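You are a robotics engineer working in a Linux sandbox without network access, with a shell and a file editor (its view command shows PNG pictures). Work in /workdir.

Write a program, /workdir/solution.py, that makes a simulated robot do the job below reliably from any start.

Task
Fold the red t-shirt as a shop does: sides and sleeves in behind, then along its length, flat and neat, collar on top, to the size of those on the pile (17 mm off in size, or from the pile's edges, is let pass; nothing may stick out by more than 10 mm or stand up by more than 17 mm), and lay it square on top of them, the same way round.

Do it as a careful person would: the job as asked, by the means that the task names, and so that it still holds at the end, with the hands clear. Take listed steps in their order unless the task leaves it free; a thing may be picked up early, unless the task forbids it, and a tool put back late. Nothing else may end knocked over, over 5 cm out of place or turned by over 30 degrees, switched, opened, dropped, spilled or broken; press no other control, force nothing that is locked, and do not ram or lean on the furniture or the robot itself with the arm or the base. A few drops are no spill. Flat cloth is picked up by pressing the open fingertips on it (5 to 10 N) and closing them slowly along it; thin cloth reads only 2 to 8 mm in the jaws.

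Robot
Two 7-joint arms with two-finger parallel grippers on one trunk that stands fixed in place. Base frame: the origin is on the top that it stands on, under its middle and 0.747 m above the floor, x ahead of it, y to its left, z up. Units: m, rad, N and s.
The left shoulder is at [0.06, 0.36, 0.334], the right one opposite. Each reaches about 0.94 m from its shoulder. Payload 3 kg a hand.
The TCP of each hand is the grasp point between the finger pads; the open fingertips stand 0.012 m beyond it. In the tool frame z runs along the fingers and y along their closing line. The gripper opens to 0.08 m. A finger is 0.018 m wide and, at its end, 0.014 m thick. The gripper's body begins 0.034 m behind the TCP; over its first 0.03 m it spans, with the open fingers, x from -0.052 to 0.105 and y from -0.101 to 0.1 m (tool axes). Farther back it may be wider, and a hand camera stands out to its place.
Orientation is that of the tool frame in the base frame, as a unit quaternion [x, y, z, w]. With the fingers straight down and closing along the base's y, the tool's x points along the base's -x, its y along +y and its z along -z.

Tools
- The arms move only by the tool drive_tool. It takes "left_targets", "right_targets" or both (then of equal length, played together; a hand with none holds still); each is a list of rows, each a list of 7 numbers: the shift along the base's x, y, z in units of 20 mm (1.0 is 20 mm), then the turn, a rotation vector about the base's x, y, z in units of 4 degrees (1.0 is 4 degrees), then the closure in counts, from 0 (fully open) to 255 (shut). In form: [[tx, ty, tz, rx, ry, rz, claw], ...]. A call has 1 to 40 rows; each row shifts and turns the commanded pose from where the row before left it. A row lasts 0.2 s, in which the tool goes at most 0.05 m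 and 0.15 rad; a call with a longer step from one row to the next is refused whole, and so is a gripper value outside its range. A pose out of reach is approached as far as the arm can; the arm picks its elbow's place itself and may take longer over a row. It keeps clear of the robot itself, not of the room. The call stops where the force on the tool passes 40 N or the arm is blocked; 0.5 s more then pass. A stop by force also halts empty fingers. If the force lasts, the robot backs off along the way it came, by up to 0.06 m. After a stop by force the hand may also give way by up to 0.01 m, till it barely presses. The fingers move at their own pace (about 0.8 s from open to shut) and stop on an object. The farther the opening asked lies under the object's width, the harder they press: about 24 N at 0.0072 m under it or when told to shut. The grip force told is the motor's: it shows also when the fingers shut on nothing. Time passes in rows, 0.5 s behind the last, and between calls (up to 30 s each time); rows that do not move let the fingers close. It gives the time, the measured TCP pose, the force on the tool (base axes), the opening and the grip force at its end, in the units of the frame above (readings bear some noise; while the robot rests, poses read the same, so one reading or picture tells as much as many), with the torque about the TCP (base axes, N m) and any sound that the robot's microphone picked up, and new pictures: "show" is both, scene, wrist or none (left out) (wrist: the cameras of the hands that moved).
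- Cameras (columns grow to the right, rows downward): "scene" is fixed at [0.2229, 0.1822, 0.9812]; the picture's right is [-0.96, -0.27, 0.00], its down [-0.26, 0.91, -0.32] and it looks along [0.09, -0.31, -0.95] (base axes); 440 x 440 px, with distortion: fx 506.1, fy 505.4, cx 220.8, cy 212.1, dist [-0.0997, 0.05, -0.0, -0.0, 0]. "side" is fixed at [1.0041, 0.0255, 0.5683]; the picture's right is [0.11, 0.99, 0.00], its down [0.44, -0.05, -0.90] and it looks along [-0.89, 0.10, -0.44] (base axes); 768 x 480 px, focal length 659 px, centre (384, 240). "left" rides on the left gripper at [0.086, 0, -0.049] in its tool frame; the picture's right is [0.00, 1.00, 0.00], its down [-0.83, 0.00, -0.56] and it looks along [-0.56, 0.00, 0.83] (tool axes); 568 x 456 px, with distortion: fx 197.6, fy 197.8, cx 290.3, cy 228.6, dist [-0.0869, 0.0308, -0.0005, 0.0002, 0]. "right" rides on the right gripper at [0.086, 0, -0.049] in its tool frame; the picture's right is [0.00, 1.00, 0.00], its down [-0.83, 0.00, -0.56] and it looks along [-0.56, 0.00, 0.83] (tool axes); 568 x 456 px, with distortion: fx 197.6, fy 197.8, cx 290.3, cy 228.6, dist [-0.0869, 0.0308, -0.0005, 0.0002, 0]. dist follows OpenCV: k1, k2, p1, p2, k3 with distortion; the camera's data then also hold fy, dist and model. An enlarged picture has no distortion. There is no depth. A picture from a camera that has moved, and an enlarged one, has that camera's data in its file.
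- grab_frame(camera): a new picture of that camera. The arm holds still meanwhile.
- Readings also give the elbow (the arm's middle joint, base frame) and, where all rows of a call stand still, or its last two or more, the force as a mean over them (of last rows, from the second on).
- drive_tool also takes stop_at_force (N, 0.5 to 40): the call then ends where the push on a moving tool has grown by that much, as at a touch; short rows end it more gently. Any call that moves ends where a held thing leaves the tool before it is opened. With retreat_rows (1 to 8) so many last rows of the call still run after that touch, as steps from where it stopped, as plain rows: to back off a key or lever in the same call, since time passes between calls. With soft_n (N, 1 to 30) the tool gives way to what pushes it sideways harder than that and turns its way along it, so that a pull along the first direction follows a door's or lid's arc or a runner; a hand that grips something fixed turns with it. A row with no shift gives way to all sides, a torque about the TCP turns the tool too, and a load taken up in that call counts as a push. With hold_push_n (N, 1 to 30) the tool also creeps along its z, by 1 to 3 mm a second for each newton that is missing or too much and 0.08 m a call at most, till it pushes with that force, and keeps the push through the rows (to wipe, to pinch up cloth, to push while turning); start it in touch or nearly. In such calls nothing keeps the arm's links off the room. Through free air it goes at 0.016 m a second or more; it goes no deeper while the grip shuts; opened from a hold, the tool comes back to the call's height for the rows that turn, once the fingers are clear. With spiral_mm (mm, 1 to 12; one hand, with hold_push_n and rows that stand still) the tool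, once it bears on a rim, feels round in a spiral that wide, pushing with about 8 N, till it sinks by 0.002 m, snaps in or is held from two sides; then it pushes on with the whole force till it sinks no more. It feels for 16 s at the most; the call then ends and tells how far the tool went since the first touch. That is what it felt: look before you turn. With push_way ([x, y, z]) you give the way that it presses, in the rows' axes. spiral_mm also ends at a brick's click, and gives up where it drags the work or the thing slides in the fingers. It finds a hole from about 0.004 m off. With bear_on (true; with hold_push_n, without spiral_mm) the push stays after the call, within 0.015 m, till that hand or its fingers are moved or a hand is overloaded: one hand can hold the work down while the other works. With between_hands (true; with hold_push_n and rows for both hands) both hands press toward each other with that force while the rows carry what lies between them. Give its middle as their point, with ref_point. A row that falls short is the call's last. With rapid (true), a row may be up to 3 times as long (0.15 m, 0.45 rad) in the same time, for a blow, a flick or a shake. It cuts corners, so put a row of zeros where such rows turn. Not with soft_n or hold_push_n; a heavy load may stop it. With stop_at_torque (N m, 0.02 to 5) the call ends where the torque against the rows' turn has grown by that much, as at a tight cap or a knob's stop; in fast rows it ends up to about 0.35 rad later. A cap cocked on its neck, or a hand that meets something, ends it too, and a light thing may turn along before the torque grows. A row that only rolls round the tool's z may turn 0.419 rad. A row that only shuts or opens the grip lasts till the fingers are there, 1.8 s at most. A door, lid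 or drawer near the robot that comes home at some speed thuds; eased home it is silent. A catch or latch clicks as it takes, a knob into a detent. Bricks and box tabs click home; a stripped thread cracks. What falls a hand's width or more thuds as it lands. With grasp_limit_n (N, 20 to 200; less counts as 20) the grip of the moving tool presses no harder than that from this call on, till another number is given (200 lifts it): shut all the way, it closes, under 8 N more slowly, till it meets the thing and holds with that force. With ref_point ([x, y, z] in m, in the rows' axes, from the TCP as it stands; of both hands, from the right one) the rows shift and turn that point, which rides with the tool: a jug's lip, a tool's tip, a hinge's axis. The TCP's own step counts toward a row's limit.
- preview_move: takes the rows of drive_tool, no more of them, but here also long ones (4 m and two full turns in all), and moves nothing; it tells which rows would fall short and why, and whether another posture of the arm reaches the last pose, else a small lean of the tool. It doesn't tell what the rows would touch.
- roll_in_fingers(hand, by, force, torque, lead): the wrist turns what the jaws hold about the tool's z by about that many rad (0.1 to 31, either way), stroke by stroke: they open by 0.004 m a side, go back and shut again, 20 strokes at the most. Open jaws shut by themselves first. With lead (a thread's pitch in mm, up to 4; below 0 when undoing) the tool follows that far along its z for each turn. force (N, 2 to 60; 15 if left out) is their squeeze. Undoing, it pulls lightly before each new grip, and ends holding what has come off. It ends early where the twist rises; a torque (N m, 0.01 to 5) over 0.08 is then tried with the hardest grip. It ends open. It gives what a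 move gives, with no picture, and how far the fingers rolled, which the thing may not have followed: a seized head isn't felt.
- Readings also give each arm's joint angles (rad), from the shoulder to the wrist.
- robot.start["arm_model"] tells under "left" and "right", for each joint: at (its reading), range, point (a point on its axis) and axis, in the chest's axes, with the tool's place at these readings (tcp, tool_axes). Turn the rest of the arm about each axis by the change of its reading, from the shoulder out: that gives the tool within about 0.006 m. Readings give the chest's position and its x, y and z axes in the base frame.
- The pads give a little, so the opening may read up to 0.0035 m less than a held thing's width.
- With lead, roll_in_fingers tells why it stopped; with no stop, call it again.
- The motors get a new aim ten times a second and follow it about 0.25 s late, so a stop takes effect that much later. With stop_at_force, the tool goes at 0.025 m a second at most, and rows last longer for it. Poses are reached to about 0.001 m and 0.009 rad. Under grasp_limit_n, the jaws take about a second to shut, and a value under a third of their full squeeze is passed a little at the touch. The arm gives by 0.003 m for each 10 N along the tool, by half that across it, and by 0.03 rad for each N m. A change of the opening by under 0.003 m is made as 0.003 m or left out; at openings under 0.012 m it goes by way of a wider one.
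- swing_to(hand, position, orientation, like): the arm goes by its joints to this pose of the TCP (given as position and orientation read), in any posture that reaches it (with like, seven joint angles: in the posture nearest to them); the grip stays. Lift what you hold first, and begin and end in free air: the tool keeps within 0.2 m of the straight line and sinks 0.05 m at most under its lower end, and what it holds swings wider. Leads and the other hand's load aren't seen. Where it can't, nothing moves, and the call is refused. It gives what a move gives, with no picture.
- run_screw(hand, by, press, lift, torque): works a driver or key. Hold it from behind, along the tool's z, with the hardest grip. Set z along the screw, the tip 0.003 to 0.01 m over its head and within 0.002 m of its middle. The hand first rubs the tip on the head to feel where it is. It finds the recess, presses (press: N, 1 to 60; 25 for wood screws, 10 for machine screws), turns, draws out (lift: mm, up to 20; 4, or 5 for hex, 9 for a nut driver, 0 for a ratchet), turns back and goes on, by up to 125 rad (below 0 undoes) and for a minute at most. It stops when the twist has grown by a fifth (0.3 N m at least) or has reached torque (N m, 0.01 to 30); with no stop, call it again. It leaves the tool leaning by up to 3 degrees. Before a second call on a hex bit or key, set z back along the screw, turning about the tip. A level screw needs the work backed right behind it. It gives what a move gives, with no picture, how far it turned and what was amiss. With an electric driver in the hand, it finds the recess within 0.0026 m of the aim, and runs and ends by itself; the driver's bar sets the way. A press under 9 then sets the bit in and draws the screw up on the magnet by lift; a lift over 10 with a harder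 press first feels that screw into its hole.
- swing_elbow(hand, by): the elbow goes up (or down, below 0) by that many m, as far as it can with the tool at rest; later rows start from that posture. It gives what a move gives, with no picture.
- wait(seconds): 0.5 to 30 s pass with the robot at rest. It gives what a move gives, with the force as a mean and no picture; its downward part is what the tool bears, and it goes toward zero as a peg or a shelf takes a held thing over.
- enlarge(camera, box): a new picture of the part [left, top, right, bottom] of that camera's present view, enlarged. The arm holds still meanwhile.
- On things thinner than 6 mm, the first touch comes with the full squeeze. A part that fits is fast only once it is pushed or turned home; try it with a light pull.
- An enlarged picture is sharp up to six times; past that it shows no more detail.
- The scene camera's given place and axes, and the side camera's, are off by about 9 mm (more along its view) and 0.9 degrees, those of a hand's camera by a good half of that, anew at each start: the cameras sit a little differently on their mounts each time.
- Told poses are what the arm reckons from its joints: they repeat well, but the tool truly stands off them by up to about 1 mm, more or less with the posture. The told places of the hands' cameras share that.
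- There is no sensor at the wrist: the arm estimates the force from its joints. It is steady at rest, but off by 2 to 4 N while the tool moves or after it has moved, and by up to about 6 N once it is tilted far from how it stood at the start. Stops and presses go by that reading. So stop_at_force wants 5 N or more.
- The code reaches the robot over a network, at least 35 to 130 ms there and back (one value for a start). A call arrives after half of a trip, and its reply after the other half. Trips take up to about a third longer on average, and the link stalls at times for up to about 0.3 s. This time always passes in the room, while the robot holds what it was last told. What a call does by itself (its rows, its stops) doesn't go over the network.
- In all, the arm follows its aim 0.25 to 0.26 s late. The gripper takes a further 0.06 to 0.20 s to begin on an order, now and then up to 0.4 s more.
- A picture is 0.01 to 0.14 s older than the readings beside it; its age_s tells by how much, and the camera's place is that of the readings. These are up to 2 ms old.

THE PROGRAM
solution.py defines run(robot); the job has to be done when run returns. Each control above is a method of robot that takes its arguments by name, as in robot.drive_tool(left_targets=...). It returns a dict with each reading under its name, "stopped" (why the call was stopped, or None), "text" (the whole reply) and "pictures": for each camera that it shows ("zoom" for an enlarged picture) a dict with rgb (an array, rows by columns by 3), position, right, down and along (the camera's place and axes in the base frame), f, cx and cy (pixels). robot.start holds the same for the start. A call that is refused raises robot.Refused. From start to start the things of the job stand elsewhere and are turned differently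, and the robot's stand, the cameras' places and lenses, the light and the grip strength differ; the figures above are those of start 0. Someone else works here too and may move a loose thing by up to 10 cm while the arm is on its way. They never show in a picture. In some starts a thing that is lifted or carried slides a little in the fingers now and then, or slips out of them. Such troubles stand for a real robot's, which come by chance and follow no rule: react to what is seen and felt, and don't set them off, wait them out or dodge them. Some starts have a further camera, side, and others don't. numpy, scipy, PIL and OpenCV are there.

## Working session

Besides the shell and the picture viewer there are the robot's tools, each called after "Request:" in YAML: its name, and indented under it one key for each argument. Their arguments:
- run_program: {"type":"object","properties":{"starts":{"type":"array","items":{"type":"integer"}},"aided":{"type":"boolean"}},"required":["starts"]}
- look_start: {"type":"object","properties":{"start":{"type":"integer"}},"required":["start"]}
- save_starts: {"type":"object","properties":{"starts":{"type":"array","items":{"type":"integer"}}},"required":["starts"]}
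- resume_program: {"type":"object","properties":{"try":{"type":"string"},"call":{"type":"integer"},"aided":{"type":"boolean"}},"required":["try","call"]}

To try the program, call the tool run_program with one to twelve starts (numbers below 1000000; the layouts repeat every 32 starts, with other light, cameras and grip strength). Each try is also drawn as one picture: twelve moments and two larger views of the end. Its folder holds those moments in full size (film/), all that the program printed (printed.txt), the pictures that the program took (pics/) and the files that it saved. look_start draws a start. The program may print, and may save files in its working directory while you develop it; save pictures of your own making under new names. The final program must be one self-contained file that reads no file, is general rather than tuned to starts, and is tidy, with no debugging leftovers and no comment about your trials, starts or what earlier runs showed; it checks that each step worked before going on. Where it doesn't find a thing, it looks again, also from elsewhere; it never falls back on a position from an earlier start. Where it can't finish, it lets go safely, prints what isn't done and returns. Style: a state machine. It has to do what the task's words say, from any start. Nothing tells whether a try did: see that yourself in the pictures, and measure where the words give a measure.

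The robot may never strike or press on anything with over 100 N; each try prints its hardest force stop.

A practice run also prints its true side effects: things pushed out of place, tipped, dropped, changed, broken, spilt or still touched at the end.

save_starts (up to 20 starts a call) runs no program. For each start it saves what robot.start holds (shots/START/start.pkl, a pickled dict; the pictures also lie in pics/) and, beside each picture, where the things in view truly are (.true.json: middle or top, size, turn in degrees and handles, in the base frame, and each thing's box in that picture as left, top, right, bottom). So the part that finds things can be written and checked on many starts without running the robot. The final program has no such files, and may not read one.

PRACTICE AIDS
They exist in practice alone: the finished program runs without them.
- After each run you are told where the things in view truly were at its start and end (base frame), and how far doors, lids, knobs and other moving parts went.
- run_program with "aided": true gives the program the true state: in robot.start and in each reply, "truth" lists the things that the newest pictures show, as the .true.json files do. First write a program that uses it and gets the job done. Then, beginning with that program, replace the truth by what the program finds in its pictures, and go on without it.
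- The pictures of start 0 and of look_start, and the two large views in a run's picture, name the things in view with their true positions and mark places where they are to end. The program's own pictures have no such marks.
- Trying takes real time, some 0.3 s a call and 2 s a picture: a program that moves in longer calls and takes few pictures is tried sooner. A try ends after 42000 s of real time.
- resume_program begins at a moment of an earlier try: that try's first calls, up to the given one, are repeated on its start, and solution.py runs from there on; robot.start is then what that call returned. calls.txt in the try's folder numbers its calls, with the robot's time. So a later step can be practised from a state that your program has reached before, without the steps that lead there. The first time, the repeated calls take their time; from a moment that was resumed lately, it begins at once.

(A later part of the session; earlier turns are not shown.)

```bash
cd /workdir/dev; cat m50_job.py | head -420
```

```text
# ----------------------------------------------------------------------------------------------
# The job, as a state machine: each state does one step and gives the state that follows.
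# ----------------------------------------------------------------------------------------------

# The size to fold to: the shirt loses some length and gains some width on its way to the pile.
FOLDED, TOLERANCE, STICKING_OUT = np.array([0.235, 0.181]), 0.017, 0.012
WIDTH, SIDE_DRIFT, LENGTH_DRIFT = FOLDED[1] - 0.007, 0.008, -0.003
# The middle of the room that the spread shirt takes, and its radius.
WORK_MIDDLE, WORK_RADIUS = np.array([0.3, 0.0]), 0.26
PILE_SHIFTS = Grid((-0.26, -0.46), (0.33, 0.47), 0.02).xy.reshape(-1, 2).round(3)
MOST_STEPS, MOST_TROUBLES, MOST_STROKES = 200, 12, 4


def cheapest(choices, cost, enough):
    """The lowest cost and its choice; the search ends at one that is low enough."""
    best = (math.inf, None)
    for choice in choices:
        best = min(best, (cost(choice), choice), key=lambda pair: pair[0])
        if best[0] < enough:
            break
    return best


class Fold:
    """A fold in the shirt's own axes.

    Each span is a place to pinch and the place to lay it on. The fingers close along one heading, and let go at this height.
    """

    def __init__(self, spans, closing, height, price=0.0):
        self.spans, self.closing, self.height, self.price = spans, closing, height, price
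        self.crease = spans.mean(axis=1)
        if closing:
            self.crease[:, 0] = 0.0, SHOULDER


class Job:
    def __init__(self, robot):
        self.bench = Bench(robot)
        self.body = self.bench.body
        self.outline = self.frame = self.goal = self.home = self.shift = None
        self.released, self.edges, self.creases = {}, {}, {}
        self.strokes = self.slides = self.misses = 0
        self.ridged = False
        self.resume = self.survey
        self.undone = "the t-shirt is not folded"

    def run(self):
        state, troubles = self.resume, 0
        for _ in range(MOST_STEPS):
            try:
                state = state()
            except Trouble as trouble:
                print(f"{state.__name__}: {trouble}")
                troubles += 1
                if isinstance(trouble, Lost) or troubles == MOST_TROUBLES:
                    break
                if isinstance(trouble, Untidy):
                    self.resume, self.undone = self.make_room, "the t-shirt is not folded"
                state = self.recover
            if state is None:
                return
        self.give_up()

    def recover(self):
        self.bench.let_go()
        return self.resume

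    def give_up(self):
        try:
            self.bench.let_go()
            if self.home is not None:
                self.return_pile()
        except Trouble as trouble:
            print(f"clearing up: {trouble}")
        print(f"Not done: {self.undone}.")

    # Getting to know the place

    def survey(self):
        """Finds the table's edge and the pile from high up."""
        bench, body = self.bench, self.body
        balls = np.vstack([body.arms[h].balls(np.array(body.robot.start[h + "_joint angles"])) for h in HANDS])
        for view in WIDE_VIEWS:
            bench.view(*view)
            pictures = [bench.picture(h) for h in HANDS]
            if bench.table is None:
                table = bench.table = Table(pictures)
                # The room beyond the edge counts as free only where the arms stood in it at the start.
                open_ahead = (np.tile(BALL_RADII, 2) - table.inset(balls)).max() > 0.03
                behind = max(-table.normal @ arm.foot for arm in body.arms.values())
                body.walls = [(table.normal, table.far + (0.35 if open_ahead else 0.0)), (-table.normal, behind + 0.28)]
            try:
                bench.set_pile(Pile(pictures, bench.table))
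            except Trouble:
                continue
            bench.table.settle_sides(bench.pile.frame.place(packet_pattern()))
            self.resume = self.gauge
            return self.gauge
        raise Lost("the pile is not in sight")

    def gauge(self):
        """Touches a bare spot of the table with each hand, and sets its camera right by the fingertips."""
        bench, body = self.bench, self.body
        cloth = bench.look(0.02).points[::40]
        ring = [[*(0.1 * direction(a)), 0] for a in range(0, 360, 45)]
        heights = []
        for hand in HANDS:
            def price(origins, _):
                gaps = np.linalg.norm(origins[:, None] - cloth, axis=2).min(axis=1)
                return excess(0.12 - gaps) + 10 * np.linalg.norm(origins - [0.4, 0.1 * SIDE[hand]], axis=1)

            spot = bench.sites([0], ring, {hand: [[0, 0, 0]]}, price, 1)[0].origin
            plan = body.plan([{hand: [Way(at(spot, HOVER), heading(spot - body.arms[hand].foot), give=(30, 10, 0), claw=0),
                                      Way(at(spot, 0.012)), Way(at(spot, -0.025), speed=0.006), Way(at(spot, HOVER))]}])
            bench.begin(plan)
            bench.check(body.move(part(plan.ways, 0, 2)))
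            self.place_camera(hand)
            if not body.move(part(plan.ways, 2, 3), stop_at_force=6):
                raise Trouble("the table top was not felt")
            heights.append(body.tip(hand)[2] - tip_rise(body.now[hand].pose[4]))
            bench.check(body.move(part(plan.ways, 3)))
            bench.rest()
        body.table = bench.table.height = float(np.mean(heights))
        return self.align_cameras

    def place_camera(self, hand):
        pose = self.body.measured(hand)
        around = pose[:3] + np.array([[x, y, 0] for x in (-0.03, 0.025) for y in (-0.07, 0.07)]) @ rotation(pose).T
        self.bench.camera_shifts[hand] += camera_shift(self.bench.enlarged(hand, self.bench.picture(hand), around), pose)

    def align_cameras(self):
        """Turns each hand about its camera, and sets the camera's axes right so that its pictures agree."""
        bench, body = self.bench, self.body
        self.resume = self.make_room
        shots = {h: [(bench.picture(h), body.measured(h))] for h in HANDS}
        for yaw, pitch in ((-40, 18), (0, -15), (40, 18)):
            turned = rotation([0, 0, 0, yaw, pitch, 0])
            bench.check(body.move({h: [Way(picture.position + turned @ ((pose[:3] - picture.position) @ rotation(pose)),
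                                           yaw, pitch, give=EXACT)] for h, ((picture, pose), *_) in shots.items()}))
            for hand in HANDS:
                shots[hand].append((bench.picture(hand), body.measured(hand)))
        bench.camera_turns = {h: camera_turn(*zip(*shots[h]), bench.table.height) for h in HANDS}
        return self.make_room

    def make_room(self):
        """Draws the pile aside if it stands where the shirt has to be spread."""
        bench, pile = self.bench, self.bench.pile
        self.resume = self.make_room
        if pile.beside(WORK_MIDDLE) > WORK_RADIUS:
            return self.inspect
        outline = bench.look()
        outline = outline if pile.beside(outline.middle) > 0.03 else None
        hand = bench.nearest_first(pile.middle)[0]
        prices, bends = bench.routes(PILE_SHIFTS, outline)
        prices += (excess(WORK_RADIUS + 0.07 - pile.beside(WORK_MIDDLE - PILE_SHIFTS))
                   + 3 * bench.awkward(hand, pile.middle + PILE_SHIFTS, pile.top)
                   + excess(0.13 - bench.table.inset(pile.middle + PILE_SHIFTS)))
        self.shift_pile(PILE_SHIFTS[prices.argmin()], 0.025, outline)
        return self.inspect

    def shift_pile(self, shift, thickness, cloth=None):
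        """Draws the pile along and looks where it has got to."""
        bench = self.bench
        self.home = bench.pile.middle if self.home is None else self.home
        bench.drag(shift, thickness, cloth)
        seen, = bench.look_at_pile(is_blue if cloth else is_red_or_blue)
        if seen.area < 0.02:
            raise Trouble("the pile is not in sight")
        off = seen.middle - bench.pile.middle
        bench.set_pile(bench.pile.moved(off))
        if norm(off) > 0.03:
            raise Trouble("the pile has not come all the way")

    # Spreading the shirt out

    def inspect(self):
        """Looks at the unfolded shirt and chooses the next step."""
        self.resume, self.edges = self.inspect, {}
        outline = self.outline = self.bench.look()
        if self.bench.pile.beside(outline.points).min() < -0.02:
            return self.gather
        self.frame = outline.hem()
        if self.frame is not None:
            self.released = {hand: self.frame.place(SLEEVE_TIP * [1, SIDE[hand]]) for hand in HANDS}
            whole, flaps = outline.refine(self.frame, pattern()), self.flaps()
            places = whole.place(mirrored([[0.15, 0.13, 0], [0.31, 0.18, 0], [0.35, 0.15, 0], [0.39, 0.06, 0]])[:, :2])
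            if outline.printed > (0.0015 if self.strokes else 0.0032):
                return self.turn_round
            # A flap that two strokes have left as wide as it was lies underneath.
            if not self.strokes or flaps and self.strokes < (2 if min(flaps.values()) > 0.08 else MOST_STROKES):
                return self.smooth
            if ((outline.depth(places) > 0) | ~outline.shows(places)).all() and whole.scale.min() > 0.92:
                self.frame = Frame(whole.origin, whole.angle)
                return self.fold_side
        return self.spread if self.far_corners() else self.draw_out

    def lowest_corners(self):
        """The corners that hung down while two hands held the shirt, the lowest one first."""
        hull = self.outline.hull()
        drops = (hull - self.released["right"]) @ perp(self.released["left"] - self.released["right"])
        return hull[np.argsort(-drops)[:max(1, np.sum(drops > 0.6 * drops.max()))]]

    def far_corners(self):
        """The two corners farthest apart, the left one first, but not the same two again; None if they are too close."""
        hull, again = self.outline.hull(), len(self.released) == 2
        pair = max(itertools.product(self.lowest_corners() if again else hull, hull), key=lambda p: norm(p[0] - p[1]))
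        left, right = sorted(pair, key=lambda corner: -corner[1])
        return (left, right) if norm(left - right) > (0.36 if again else 0.41) and left[1] > right[1] + 0.1 else None

    def lead_corner(self):
        """The corner to draw the shirt out by, and the hand for it: the one that hung lowest, if the shirt has hung."""
        if len(self.released) == 1:
            (hand, place), = self.released.items()
            return self.outline.farthest(place), OTHER[hand]
        if len(self.released) == 2:
            corner = self.lowest_corners()[0]
            return corner, self.bench.nearest_first(corner)[0]
        return self.outline.farthest(self.outline.middle), "right"

    def handle(self, plan, thickness):
        """Pinches, carries and lets go as planned."""
        self.misses += 1
        ways = self.bench.pinch(plan, self.outline, thickness)
        self.released, self.misses = {}, 0
        self.bench.carry(ways)

    def shake_out(self, plan):
        self.handle(plan, 0.008)
        self.released = {hand: ways[-3].tip[:2] for hand, ways in plan.ways.items()}
        self.strokes = self.slides = 0
        return self.inspect

    def inset(self, least):
        """How far from the edge to pinch: farther after each pinch that failed."""
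        return least + 0.003 * min(self.misses, 3)

    def gather(self):
        """Brings the shirt to the free part of the table as a heap."""
        bench, floor = self.bench, self.bench.table.height
        level, lift = floor, 0.06 if bench.pile.beside(self.outline.points).min() > 0 else 0.35
        if bench.pile.beside(self.outline.points).max() < 0.09:
            self.outline, level = *bench.look_at_pile(is_red), bench.pile.top
        outline = self.outline
        inner = outline.points[outline.depth(outline.points) > 0.5 * outline.depths[outline.mask].max()][::10]
        places = {h: inner[np.argmin(bench.awkward(h, inner, level) - 30 * outline.depth(inner)
                                     + excess(0.04 - bench.table.inset(inner)))] for h in HANDS}
        hand = min(HANDS, key=lambda h: bench.awkward(h, places[h], level) - SIDE[h] * places[h][1])
        place, goal = places[hand], bench.open_place(hand)
        bench.stand_aside(OTHER[hand])
        self.handle(self.body.plan(bench.pinching(
            {hand: bench.easy_grip(hand, place, 0.05)},
            {hand: [Way(at(place, level + lift)), Way(at(goal, level + lift), give=FREE), Way(at(goal, floor + 0.04))]},
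            level)), 0.03)
        return self.inspect

    def draw_out(self):
        """Lifts the shirt by one corner and lays it down at full length, which shows the corner opposite."""
        return self.draw(*self.lead_corner())

    def turn_round(self):
        """Draws the shirt out with its sides changed over, so that it comes to lie on its other face next time."""
        own = self.frame.own(self.outline.points)
        return self.draw(self.outline.points[np.argmax(own[:, 1] + 0.1 * own[:, 0])], "right")

    def draw(self, corner, hand):
        bench, level = self.bench, self.bench.table.height
        place, outward = self.outline.tip(corner, self.inset(0.012))
        if bench.awkward(hand, place, 0) + bench.crowded(place, 0.01) > 6:
            return self.gather
        bench.stand_aside(OTHER[hand])
        cloth = mirrored([[0, 0.07, 0], [0.12, 0.11, 0.02], [0.3, 0.1, 0.03], [0.52, 0.02, 0]])
        hands = {hand: [[-0.03, 0, 0.53], [0.45, 0, 0.07], [0.52, 0, 0]], OTHER[hand]: [[0, 0, 0]]}
        across = 90 * SIDE[hand]
        options = []
        for site in bench.sites(across + np.arange(-45, 46, 5), cloth, hands, lambda origins, angle: (
                ((angle - across) / 30) ** 2 + 0.1 * excess(-SIDE[hand] * origins[:, 1] - 0.22)
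                + 10 * np.linalg.norm(origins + 0.26 * direction(angle) - [0.33, 0], axis=1)), 4):
            ways = [Way(at((place + self.outline.middle) / 2, level + 0.2), give=FREE),
                    Way(at(site.place([-0.03, 0]), level + 0.53), give=FREE), Way(rows=2),
                    Way(at(site.place([0.08, 0]), level + 0.42), give=FREE),
                    Way(at(site.place([0.45, 0]), level + 0.07), give=FREE),
                    Way(at(site.place([0.52, 0]), level + 0.02), give=FREE)]
            options += bench.pinching({hand: Grip(place, outward + 90, 12, 0.032)}, {hand: ways})
        try:
            plan = self.body.plan(options)
        except NoWay:
            return self.gather
        return self.shake_out(plan)

    def spread(self):
        """Hangs the shirt between two corners and lays it down away from the robot."""
        bench, level = self.bench, self.bench.table.height
        grips = {h: Grip(*self.outline.tip(corner, self.inset(0.016)), 45, 0.036)
                 for h, corner in zip(HANDS, self.far_corners())}
        apart = norm(grips["left"].place - grips["right"].place)
        half = np.clip(0.44, apart + 0.005, apart + 0.06) / 2
        cloth = mirrored([[0, 0.16, 0], [0.15, 0.17, 0], [0.3, 0.22, 0.11]])
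        hands = {h: [[-0.04, SIDE[h] * half, 0.33], [0.28, SIDE[h] * half, 0.02], [0, SIDE[h] * 0.15, 0]] for h in HANDS}
        options = []
        for site in bench.sites(range(-30, 31, 5), cloth, hands, lambda origins, angle: (
                (angle / 15) ** 2 + 20 * np.linalg.norm(origins - [0.16, 0], axis=1)
                + 200 * np.maximum(0, 0.33 - bench.table.inset(origins)))):
            room = min(bench.table.inset(site.place([0, side * half])) for side in (1, -1))
            end = min(0.28, (room - 0.04) / (site.axes[0] @ bench.table.normal))
            path = [(0.12, 0.365, 0.24), (-0.04, 0.365, 0.24), (-0.01, 0.29, 0.14), (end, 0.305 - end, 0.24)]
            ways = {h: [Way(at(site.place([along, SIDE[h] * half]), level + height), give=FREE, speed=speed)
                        for along, height, speed in path] + [Way(at(site.place([end, SIDE[h] * half]), level + 0.02))]
                    for h in HANDS}
            for hand, (first, *_) in ways.items():
                first.spin = wrap(site.angle + 90 * SIDE[hand] - grips[hand].closing)
            options += bench.pinching(grips, ways)
        try:
            plan = self.body.plan(options, 25)
        except NoWay:
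            return self.draw_out
        return self.shake_out(plan)

    def flaps(self):
        """How much of the upper edge lies folded over, at the collar (0) and at the shoulders (1 and -1)."""
        widths = {}
        for side in (0, 1, -1):
            along, across = self.outline.edge(self.frame, 0, 1, 0.11 * side - 0.06, 0.11 * side + 0.06).T
            if len(along) > 4 and side not in self.edges:
                widths[side] = np.median(np.interp(np.abs(across), *HALF_SHIRT[:2:-1, ::-1].T) - along)
        return {side: width for side, width in widths.items() if width > 0.02}

    def smooth(self):
        """Slides the shirt to where it can be folded, and strokes open its upper edge, which lands folded over."""
        bench, frame, fresh = self.bench, self.frame, not (self.strokes or self.edges)
        flaps = {0: self.flaps().get(0, 0.11)} if fresh else self.flaps()
        strokes = [[0.428 - 0.018 * abs(side), 0.1 * side] + np.outer([-min(2 * width + 0.035, 0.275), 0.025], direction(15 * side))
                   for side, width in sorted(flaps.items(), key=lambda flap: 0.02 * abs(flap[0]) - flap[1])]
        if fresh and not self.slides:
            hands = {h: [[0.06, 0, 0], [LENGTH + 0.04, 0, 0]] for h in HANDS}
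            self.goal = self.fold_site(self.side_folds(pattern()), hands,
                                       lambda site: bench.cost(bench.stroking(site, strokes[0]), 25))[1] or frame
            if np.linalg.norm(self.goal.place(HALF_SHIRT) - frame.place(HALF_SHIRT), axis=1).max() > 0.025:
                return self.slide
        self.strokes += 1
        try:
            plan = self.body.plan([ways for stroke in strokes for ways in bench.stroking(frame, stroke)], 40)
        except NoWay:
            self.strokes = MOST_STROKES
        else:
            bench.push(plan, self.outline, 0.004 + 0.004 * len(self.edges))
        return self.resume

    # Folding

    def shape(self):
        return pattern(self.edges.get(-1, -1.0), self.edges.get(1, 1.0))

    def check_folds(self):
        """Finds the shirt as it should lie by now, measures its side folds and chooses the next fold."""
        self.resume = self.check_folds
        outline = self.outline = self.bench.look()
        fitted = outline.fit(self.shape(), self.frame.angle + np.arange(-60, 61, 4))
        frame = self.frame = Frame(fitted.origin, fitted.angle)
        if outline.agreement(frame.place(self.shape()), 0.015).mean() < 0.5:
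            raise Untidy("the t-shirt has lost its shape")
        for side, wanted in self.edges.items():
            edge = outline.edge(frame, 1, side, 0.02, 0.39)
            self.creases[side] = np.poly1d(np.polyfit(*edge.T, 1) if len(edge) > 25 else [wanted])
            if (np.abs(edge[:, 1] - wanted) > 0.025).any():
                raise Untidy("a side fold is not straight")
        if self.strokes < MOST_STROKES and self.flaps():
            return self.smooth
        return self.fold_side if len(self.edges) < 2 else self.fold_length

    def side_folds(self, own):
        """The side folds to choose from, for a shirt with these places of its own. The nearer the hem, the better."""
        folds = []
        for side, along in itertools.product([s for s in (1, -1) if s not in self.edges], (0.0, 0.05, 0.1)):
            half, sleeve, spans = own * [1, side], SLEEVE_TIP, []
            if self.outline.shows(self.frame.place([SLEEVE_TIP * [1, side]]))[0]:
                sleeve = half[np.argmax(half[:, 1] - 0.3 * np.abs(half[:, 0] - SLEEVE_TIP[0]))]
            for place in (half[np.argmax(half[:, 1] - np.abs(half[:, 0] - along))] + [self.inset(0.012), -self.inset(0.009)],
                          sleeve + [-0.003, -self.inset(0.012)]):
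                crease = side * self.creases[-side](place[0]) + WIDTH if self.edges else WIDTH / 2
                spans.append([place, [place[0], 2 * (crease + SIDE_DRIFT) - place[1]]])
            folds.append(Fold(np.array(spans) * [1, side], 90, 0.014, 80 * along))
        return folds

    def fold_side(self):
        """Folds a side in over the back, sleeve and all."""
        self.resume = self.check_folds
        fold = self.make_fold(self.side_folds(self.frame.own(self.outline.points)))
        if fold is None:
            return self.slide
        side = int(np.sign(fold.spans[0, 0, 1]))
        self.edges[side] = fold.spans[..., 1].mean() - side * SIDE_DRIFT
        return self.check_folds

    def fold_length(self):
        """Folds the upper half back over the lower one, so that the collar comes to lie on top."""
        own = self.frame.own(self.outline.points)
        middle = (self.creases[1] + self.creases[-1]) / 2
        shoulders = []
        for side in (1, -1):
            place = np.array([SHOULDER, self.creases[side](SHOULDER) - side * self.inset(0.017)])
            if self.outline.shows(self.frame.place([place + [0.01, 0]]))[0]:
                place[0] = own[np.abs(own[:, 1] - place[1]) < 0.002, 0].max()
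            shoulders.append(place)
        crease, spans = LENGTH - FOLDED[0], []
        for along, across in shoulders - np.array([self.inset(0.027), 0]):
            landing = 2 * (crease + LENGTH_DRIFT) - along
            spans.append([[along, across], [landing, across + middle(landing) - middle(along)]])
        if self.make_fold([Fold(np.array(spans), 0, 0.022)]) is None:
            return self.slide
        self.frame = Frame(self.frame.place([crease, middle(crease)]), self.frame.angle + 180)
        self.shift = None
        return self.measure_pile

    def fold_price(self, fold, site, shifts=0.0):
        """A rough price for a fold with the shirt lying in this frame, or shifted from there."""
        bench, spans, prices = self.bench, site.place(fold.spans) + shifts, []
        for left, right in itertools.permutations(np.moveaxis(spans, -3, 0)):
```

```bash
cd /workdir/dev; sed -n 420,620p m50_job.py; cat c2.py mk.py x_dev.py x_run.py
```

```text
        for left, right in itertools.permutations(np.moveaxis(spans, -3, 0)):
            prices.append(bench.awkward("left", left, 0) + bench.awkward("right", right, 0)
                          + 0.05 * excess(right[..., 1] - left[..., 1] + 0.15 - 0.6 * np.linalg.norm(left - right, axis=-1)))
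        grips, ends = spans[..., 0, :], site.place([fold.crease]) + shifts
        return (fold.price + np.min(np.sum(prices, axis=-1), axis=0) + excess(-0.01 - bench.table.inset(ends)).sum(axis=(-1, -2))
                + 4 * excess(0.03 - bench.table.inset(grips), 0.09 - grips[..., 0]).sum(axis=-1))

    def fold_options(self, folds, site):
        """The most promising of these folds with the shirt lying in this frame, and the ways to make it."""
        fold = min(folds, key=lambda f: self.fold_price(f, site))
        spans = site.place(fold.spans)
        on_table = self.bench.table.inset(spans[:, 0]).min() > 0.012
        return fold, self.bench.folding(spans, site.angle + fold.closing, fold.height) if on_table else []

    def fold_site(self, folds, hands=None, first=lambda site: 0.0):
        """The cost of one of these folds where the shirt would lie best for it, and its frame there.

        hands and first give the places and the cost of a move that comes before the fold.
        """
        bench, frame, cloth = self.bench, self.frame, self.shape()[::10]
        middle, loose = cloth.mean(axis=0), np.isin(np.sign(cloth[:, 1]), list(self.edges), invert=True)

        def price(origins, angle):
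            turn = Frame((0, 0), angle)
            hanging = np.maximum(0, -bench.table.inset(origins[:, None] + turn.place(cloth))).mean(axis=1)
            shifts = origins + turn.place(middle) - frame.place(middle)
            halfway = Frame(frame.place(middle), (angle + frame.angle) / 2).place(cloth - middle) + shifts[:, None] / 2
            return (np.min([self.fold_price(fold, turn, origins[:, None, None]) for fold in folds], axis=0)
                    + ((angle - frame.angle) / (40 if self.edges else 20)) ** 2 + 500 * hanging + 30 * excess(hanging - 0.025)
                    + 0.02 * excess(np.linalg.norm(shifts, axis=1)) + 0.3 * bench.crowded(halfway, -0.01, 0.15).sum(axis=1))

        turns = np.arange(-108, 109, 6) if self.edges else np.arange(-60, 61, 5)
        return cheapest(bench.sites(frame.angle + turns, np.c_[cloth, 0.3 * loose], hands or {}, price, 10),
                        lambda site: max(bench.cost(self.fold_options(folds, site)[1], 25), first(site)), 35)

    def make_fold(self, folds):
        """Makes one of these folds and gives it. Where there is no room, gives None and sets the goal to slide the shirt to."""
        fold, options = self.fold_options(folds, self.frame)
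        here = self.bench.cost(options, 25)
        if here > 50 and self.slides < 4:
            there, self.goal = self.fold_site(folds)
            if there < 0.6 * here:
                return None
        if here == math.inf:
            raise Untidy("there is no room to fold the t-shirt where it lies")
        self.handle(self.body.plan(options, 25), 0.002 if len(self.edges) < 2 else 0.006)
        self.slides, self.strokes = 0, MOST_STROKES - 2
        return fold

    def slide(self):
        """Slides the flat shirt toward where there is room for the next step."""
        bench = self.bench
        places = self.frame.own(self.outline.grid.xy[::16, ::16].reshape(-1, 2))
        places = places[(self.outline.depth(self.frame.place(places)) > 0.025) & (places[:, 0] < 0.38)]
        middle = places.mean(axis=0)
        goals = [self.frame.toward(self.goal, share, middle) for share in (1.0, 0.6, 0.35)]
        goal = cheapest(goals, lambda site: bench.cost(bench.sliding(places, self.frame, site), 20), 60)[1] or self.goal
        bench.push(self.body.plan(bench.sliding(places, self.frame, goal), 20), self.outline, 0.002 + 0.005 * len(self.edges))
        self.frame = goal
        self.slides += 1
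        return self.resume

    # Laying the shirt on the pile

    def measure_pile(self):
        """Measures the pile from close above, and finds how far it has to come for both hands to reach over it."""
        bench, pile = self.bench, self.bench.pile
        self.resume = self.measure_pile
        bench.rest()
        first, second, above = bench.look_down(pile.middle, pile.top, (-0.05, 0.05, 0.0))
        pile.measure_height(first, second, bench.table)
        pile.measure([above], bench.table)
        self.shift = self.pile_shift() if self.shift is None else np.zeros(2)
        return self.check_packet

    def pile_shift(self):
        bench, pile = self.bench, self.bench.pile

        def cost(shift):
            stand = pile.moved(shift)
            return bench.cost(bench.laying(stand.frame, stand.top + 0.05, stand), pile=stand) + 8 * shift.any()

        prices = bench.routes(PILE_SHIFTS)[0]
        for hand in HANDS:
            across = SIDE[hand] * np.sign(pile.frame.axes[1, 1]) * 0.05
            for along, height in ((0.03, 0.08), (0.225, 0.26)):
                prices += bench.awkward(hand, pile.frame.place([along, across]) + PILE_SHIFTS, height)
        shift = cheapest([np.zeros(2), *scattered(PILE_SHIFTS, prices, 8)], cost, 30)[1]
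        return np.zeros(2) if shift is None else shift

    def check_packet(self):
        """Measures the folded shirt on the table and chooses what has to be moved before it can go on the pile."""
        bench = self.bench
        self.resume = self.check_packet
        outline = self.outline = bench.look(0.012)
        cloth = packet_pattern(FOLDED)
        fitted = outline.fit(cloth, self.frame.angle + np.arange(-40, 41, 4))
        self.frame = Frame(fitted.origin, fitted.angle)
        longer, wider = np.ptp(self.frame.own(outline.points), axis=0) - FOLDED
        # A collar that stands up makes the shirt look short, and falls flat when it is carried.
        if not -0.055 < longer < 0.02 or abs(wider) > 0.022 or outline.printed < 0.001:
            raise Untidy("the folded t-shirt has not got the size of the others, with its front on top")
        self.undone = "the folded t-shirt does not lie on the pile"
        stands, cloth = [bench.pile.moved(leg) for leg in (bench.routes(self.shift[None])[1][0], self.shift)], cloth[::10]

        def in_the_way(xy):
            return sum(excess(0.025 - stand.beside(xy)).sum(axis=-1) for stand in stands) * self.shift.any()

        def price(origins, angle):
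            return ((wrap(angle - bench.pile.frame.angle) / 25) ** 2
                    + 3 * in_the_way(origins[:, None] + Frame((0, 0), angle).place(cloth))
                    + 20 * np.linalg.norm(origins + 0.11 * direction(angle) - [0.35, 0], axis=1))

        def cost(site):
            if in_the_way(site.place(cloth)) > 4:
                return math.inf
            return bench.cost(bench.laying(site, bench.table.height, stands[1]), 25, stands[1])

        here = cost(self.frame)
        if here > 60 and self.slides < 3:
            grips = {h: [[0.03, SIDE[h] * np.sign(bench.pile.frame.axes[1, 1]) * 0.05, 0]] for h in HANDS}
            sites = bench.sites(self.frame.angle + np.arange(-70, 71, 5), np.c_[cloth, 0 * cloth[:, 0]], grips, price)
            there, goal = cheapest(sites, cost, 45)
            if there <= 0.7 * here:
                self.goal = goal or sites[0]
                return self.slide
        return self.fetch_pile if self.shift.any() and here < math.inf else self.carry

    def fetch_pile(self):
        """Draws the pile to where both hands reach over it."""
        self.resume = self.measure_pile
        self.shift_pile(self.shift, 0.008, self.outline)
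        return self.measure_pile

    def carry(self):
        """Lays the folded shirt on the pile: with both hands, which keeps it flatter, or else with one."""
        bench, level = self.bench, self.bench.table.height
        try:
            plan = self.body.plan(bench.laying(self.frame, level, bench.pile), 25)
        except NoWay:
            hand = bench.nearest_first(bench.pile.middle)[0]
            bench.stand_aside(OTHER[hand])
            plan = self.body.plan(bench.laying(self.frame, level, bench.pile, [hand]))
        ways = bench.pinch(plan, self.outline, 0.012)
        self.resume, self.ridged = self.check_pile, len(ways) == 1
        bench.carry(ways)
        return self.pat

    def pat(self):
        """Presses the fold flat. A ridge along the front is smoothed first, by opening the fingers on it."""
        bench = self.bench
        bench.rest()
        strokes = [([0.15, 0], 0.025, 0.06), ([0.085, 0], 0.025, 0.06)] if self.ridged else [([0.1, 0], 0.05, 0.05)]
        for own, first, last in strokes + [([0.028, 0.04], 0.05, 0.05), ([0.028, -0.04], 0.05, 0.05)]:
            try:
                plan = self.body.plan(bench.patting(own, first), 40)
            except NoWay:
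                continue
            (hand, tip), = bench.touch(plan, None, 0.012).items()
            bench.check(self.body.move({hand: [Way(tip, claw=claw_for(opening)) for opening in np.arange(first, last + 0.001, 0.007)]
                                        + plan.ways[hand][1::-1]}))
        return self.check_pile

    def check_pile(self):
        """Compares the edges of the shirt with those of the pile under it."""
        pile = self.bench.pile
        self.resume = self.check_pile
        shirt, both = self.bench.look_at_pile(is_red, is_red_or_blue)
        if not shirt.area or pile.beside(shirt.points).min() > 0:
            return self.check_packet
        self.outline, beyond = shirt, pile.overhang(shirt.points)
        print(f"edges beyond those of the pile, in mm: {np.round(1000 * beyond.T).astype(int).tolist()}")
        uncovered = pile.overhang(both.points) - beyond
        if beyond.max() > STICKING_OUT or max(-beyond.min(), uncovered.max(), np.abs(beyond.sum(axis=0)).max()) > TOLERANCE:
            raise Untidy("the t-shirt does not lie square on the pile")
        self.undone, self.resume = "the pile is not back in its place", self.finish
        return self.finish

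    def return_pile(self):
        """Draws the pile back to where it stood."""
        self.bench.rest()
        if norm(self.home - self.bench.pile.middle) > 0.02:
            self.shift_pile(self.home - self.bench.pile.middle, 0.016)
        self.home = None
        return self.finish

    def finish(self):
        if self.home is not None:
            return self.return_pile
        self.bench.rest()
        print("Done: the red t-shirt lies folded on the pile.")
        return None


def run(robot):
    Job(robot).run()
def views(job):
    b=job.body; p=job.bench.pile; h=job.bench.nearest_first(p.middle)[0]; r=job.bench.robot
    note('pile',p.middle,p.frame.angle,p.size,p.top); note(r.T); n=0
    for a in (0,-45*SIDE[h],90*SIDE[h],-80*SIDE[h]):
        try: peek(job,h,at(p.middle+0.27*direction(a),p.top+0.12),p.middle,-38); shoot(job,h,at(p.middle,p.top),0.15); n+=1
        except Trouble as e: pass
        if n>1: break
def go(job):
    try: job.run()
    except Halt: note('HALT')
    if job.outline is not None and job.bench.pile.beside(job.outline.middle)<0.02 or 'back in' in job.undone: job.bench.look_at_pile(is_red); views(job)
"""mk.py [final] | [CONF-expr] [TRY n] [extra.py]: builds solution.py (n = Spy number of a move call with a snapshot)"""
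import sys,glob,pickle,zlib,base64,os,re
os.chdir('/workdir/dev'); src=''.join(open(f).read() for f in sorted(glob.glob('m[0-9]*.py'))); a=sys.argv[1:]
if a[:1]!=['final']:
    snaps={}; extra=''.join(open(x).read() for x in a if x.endswith('.py')); a=[x for x in a if not x.endswith('.py')]
    if len(a)>2:
        d=pickle.load(open(f'../runs/{a[1]}/snaps.pkl','rb'))[int(a[2])]; snaps[d['t']]=base64.b64encode(zlib.compress(pickle.dumps(d))).decode()
        L=pickle.load(open(f'../runs/{a[1]}/log.pkl','rb')); n=len(open(f'../runs/{a[1]}/calls.txt').read().strip().split('\n')); print('resume',a[1],'at call',n-len(L)+int(a[2]),d['state'])
    src+=open('x_dev.py').read()+open('x_run.py').read()+extra+f'\nCONF=dict({a[0] if a else ""})\nSNAPS={snaps!r}\n'
open('../solution.py','w').write(src)

# ---- development helpers (not part of the final program) ----
import time, pickle
class Spy:
    """logs every call"""
    def __init__(s, robot):
        s._r=robot; s.start=robot.start; s.Refused=robot.Refused; s.n=0; s.moved=0; s.t0=time.time(); s.T=None; s.log=[]
        s._see(robot.start)
    def _see(s,r):
        for t in r.get('truth') or []:
            if t['name']=='red t-shirt': s.T=t
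    def __getattr__(s,name):
        f=getattr(s._r,name)
        def g(**kw):
            r=f(**kw); s.n+=1; s._see(r)
            if name in('drive_tool','swing_to'): s.moved=s.n
            e={k:v for k,v in r.items() if k not in('pictures',)}; e['call']=name; e['n']=s.n; e['kw']=kw; e['wall']=time.time()-s.t0
            s.log.append(e); pickle.dump(s.log,open('log.pkl','wb'))
            for c,p in (r.get('pictures') or {}).items():
                d={k:v for k,v in p.items() if k!='rgb'}; d['jpg']=cv2.imencode('.jpg',p['rgb'][:,:,::-1],[cv2.IMWRITE_JPEG_QUALITY,97,cv2.IMWRITE_JPEG_SAMPLING_FACTOR,cv2.IMWRITE_JPEG_SAMPLING_FACTOR_444])[1]; d['kw']={k:v for k,v in kw.items() if 'targets' not in k}
                pickle.dump(d,open(f'p{s.n:03d}_{c}.pkl','wb'))
            if r.get('stopped') and 'as much as was asked' not in r['stopped']: note('STOP',s.n,r['stopped'])
            for x in r['text'].split('\n'):
                if 'leant' in x or 'out of reach' in x or 'sound' in x: note('TEXT',s.n,x)
            return r
        return g
_notes=[]
def note(*a):
    _notes.append(' '.join(str(np.round(x,3).tolist()) if isinstance(x,(np.ndarray,float)) else str(x) for x in a)); open('notes.txt','w').write('\n'.join(_notes)+'\n')
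def rep(b,tag):
    r=b.robot; l=b.last; T=r.T
    note(f'#{r.n}',tag,'t',l['t'],'w',round(time.time()-r.t0),*[f"| {h[0]} {np.round(l[h+'_position'],3).tolist()} F{l[h+'_ft_force']} o{l[h+'_opening']}" for h in HANDS])
    if T: note('     ',T['own_corners'],T['neck'],T['lies_open'],T['top_z'])
    return T


# ---- development harness ----
import base64, zlib, traceback
def _enc(o):
    if isinstance(o,(Table,Pile,Frame)): return ('@',type(o).__name__,_enc(o.__dict__))
    if isinstance(o,dict): return {k:_enc(v) for k,v in o.items()}
    return o
def _dec(o):
    if isinstance(o,tuple) and len(o)==3 and isinstance(o[0],str) and o[0]=='@':
        x=object.__new__(globals()[o[1]]); x.__dict__.update(_dec(o[2])); return x
    if isinstance(o,dict): return {k:_dec(v) for k,v in o.items()}
    return o
class Halt(Exception): pass
def peek(job,h,eye,target,pitch=-35):
    job.bench.go({h:Way(np.array(eye,float),heading(np.array(target[:2])-eye[:2]),pitch,give=EXACT)})
def shoot(job,h,c,r):
    P=job.body.now[h].pose; R=rotation(P); d=dict(job.bench.robot.start['pictures'].get(h) or dict(rgb=np.zeros((456,568,3)),f=197.6,cx=290,cy=228))
    d.update(position=P[:3]+R@[0.086,0,-0.061],right=R@[0,1,0],down=R@[-.83,0,-.56],along=R@[-.56,0,.83])
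    job.bench.enlarged(h,Picture(d),np.array(c)+r*np.vstack([np.eye(3),-np.eye(3)]))
def run(robot):
    r=Spy(robot); job=Job(r); b=job.body; snaps={}; counts={}; r.job=job
    for key,blob in SNAPS.items():
        if len(SNAPS)==1 or abs(key-robot.start['t'])<1e-6:
            d=pickle.loads(zlib.decompress(base64.b64decode(blob))); snaps[0]=d; pickle.dump(snaps,open('snaps.pkl','wb')); d=_dec(d)
            job.__dict__.update(d['job']); job.bench.__dict__.update(d['bench']); b.walls=d['walls']; b.table=job.bench.table.height; b.pile=job.bench.pile
            for h in HANDS: b.now[h].claw=d['claw'][h]
            job.resume=getattr(job,CONF.get('state') or {**dict.fromkeys('smooth lay_by_hem spread draw_out gather turn_round'.split(),'inspect'),**dict.fromkeys('fold_side fold_length'.split(),'check_folds'),**dict.fromkeys('carry fetch_pile'.split(),'check_packet')}.get(d['state'],d['state']))
    def wrapstate(name):
        f=getattr(Job,name)
        def g(self):
            counts[name]=counts.get(name,0)+1
            if self.bench.pile is not None:
                snaps.setdefault(r.moved,_enc(dict(state=name,job={k:v for k,v in self.__dict__.items() if k not in('bench','body','outline','resume')},claw={h:b.now[h].claw for h in HANDS},
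                    bench={k:v for k,v in self.bench.__dict__.items() if k not in('robot','body')},walls=b.walls,t=b.last['t'])))
                pickle.dump(snaps,open('snaps.pkl','wb'))
            T=r.T; note(f'#{r.n} (m{r.moved}) {name} t',b.last['t'],'w',round(time.time()-r.t0),*(['open',T['lies_open'],'top',T['top_z']] if T else []))
            if counts[name]>CONF.get('most',{}).get(name,999) or b.last['t']-robot.start['t']>CONF.get('seconds',1e9) and name not in CONF.get('free',()): raise Halt
            return f(self)
        g.__name__=name; setattr(Job,name,g)
    for name in STATES:
        if hasattr(Job,name): wrapstate(name)
    job.resume=getattr(job,job.resume.__name__)
    begin0=Body.begin
    def begin(self,P):
        if len(next(iter(P.ways.values())))>4: note('   plan',P.index,'cost',round(P.cost,1),*[f'{h[0]} {np.round(w[2].tip[:2],3).tolist()}{[round(a) for a in (w[2].yaw,w[2].pitch)]}->{np.round(w[-3].tip,3).tolist()}{[round(a) for a in (w[-3].yaw,w[-3].pitch,w[-3].roll)]}' for h,w in P.ways.items()])
        return begin0(self,P)
    Body.begin=begin
    move0=Body.move
    def move(self,ways,**k):
        if any(w.claw==SHUT for v in ways.values() for w in v): note('   press',*[f"{h[0]} z{self.tip(h)[2]-self.table-tip_rise(self.now[h].pose[4]):.4f} y{job.bench.yielded(h):.4f} F{self.last[h+'_ft_force']}" for h in ways])
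        n=len(next(iter(ways.values())))
        if CONF.get('watch') and getattr(job,'watching',None) and len(ways)==1 and job.watching not in ways and job.bench.holds(*ways) and all(w.give==EXACT for v in ways.values() for w in v):
            for i in range(n):
                s=move0(self,part(ways,i,i+1),**k); c=self.tip(*ways); shoot(job,job.watching,at(c,max(c[2]-0.1,0.08)),0.2)
                if s: return s
            return s
        if CONF.get('film') and n>4 and all(w.give==EXACT for v in ways.values() for w in v):
            for i in range(0,n,CONF['film']):
                s=move0(self,part(ways,i,i+CONF['film']),**k); r.grab_frame(camera='side')
                if s: return s
            return s
        s=move0(self,ways,**k)
        if any(w.claw==SHUT for v in ways.values() for w in v): note('   shut',*[self.opening(h) for h in ways])
        if 'stop_at_force' in k: note('   touch',*[f"{h[0]} {np.round(self.tip(h),4).tolist()} F{self.last[h+'_ft_force']}" for h in ways])
        return s
    Body.move=move
    globals()['print']=lambda *a:(note('PRINT',*a),__import__('builtins').print(*a))
    try: CONF.get('go',Job.run)(job)
    except Halt: note('HALT')
    except Exception: note('CRASH',traceback.format_exc()); raise
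    note('END t',b.last['t'],'w',round(time.time()-r.t0))
STATES='survey gauge align_cameras make_room measure_pile inspect gather draw_out turn_round spread lay_by_hem smooth fold_side check_folds slide fold_length check_packet fetch_pile return_pile carry check_pile pat relay nudge search recover give_up finish'.split()
```

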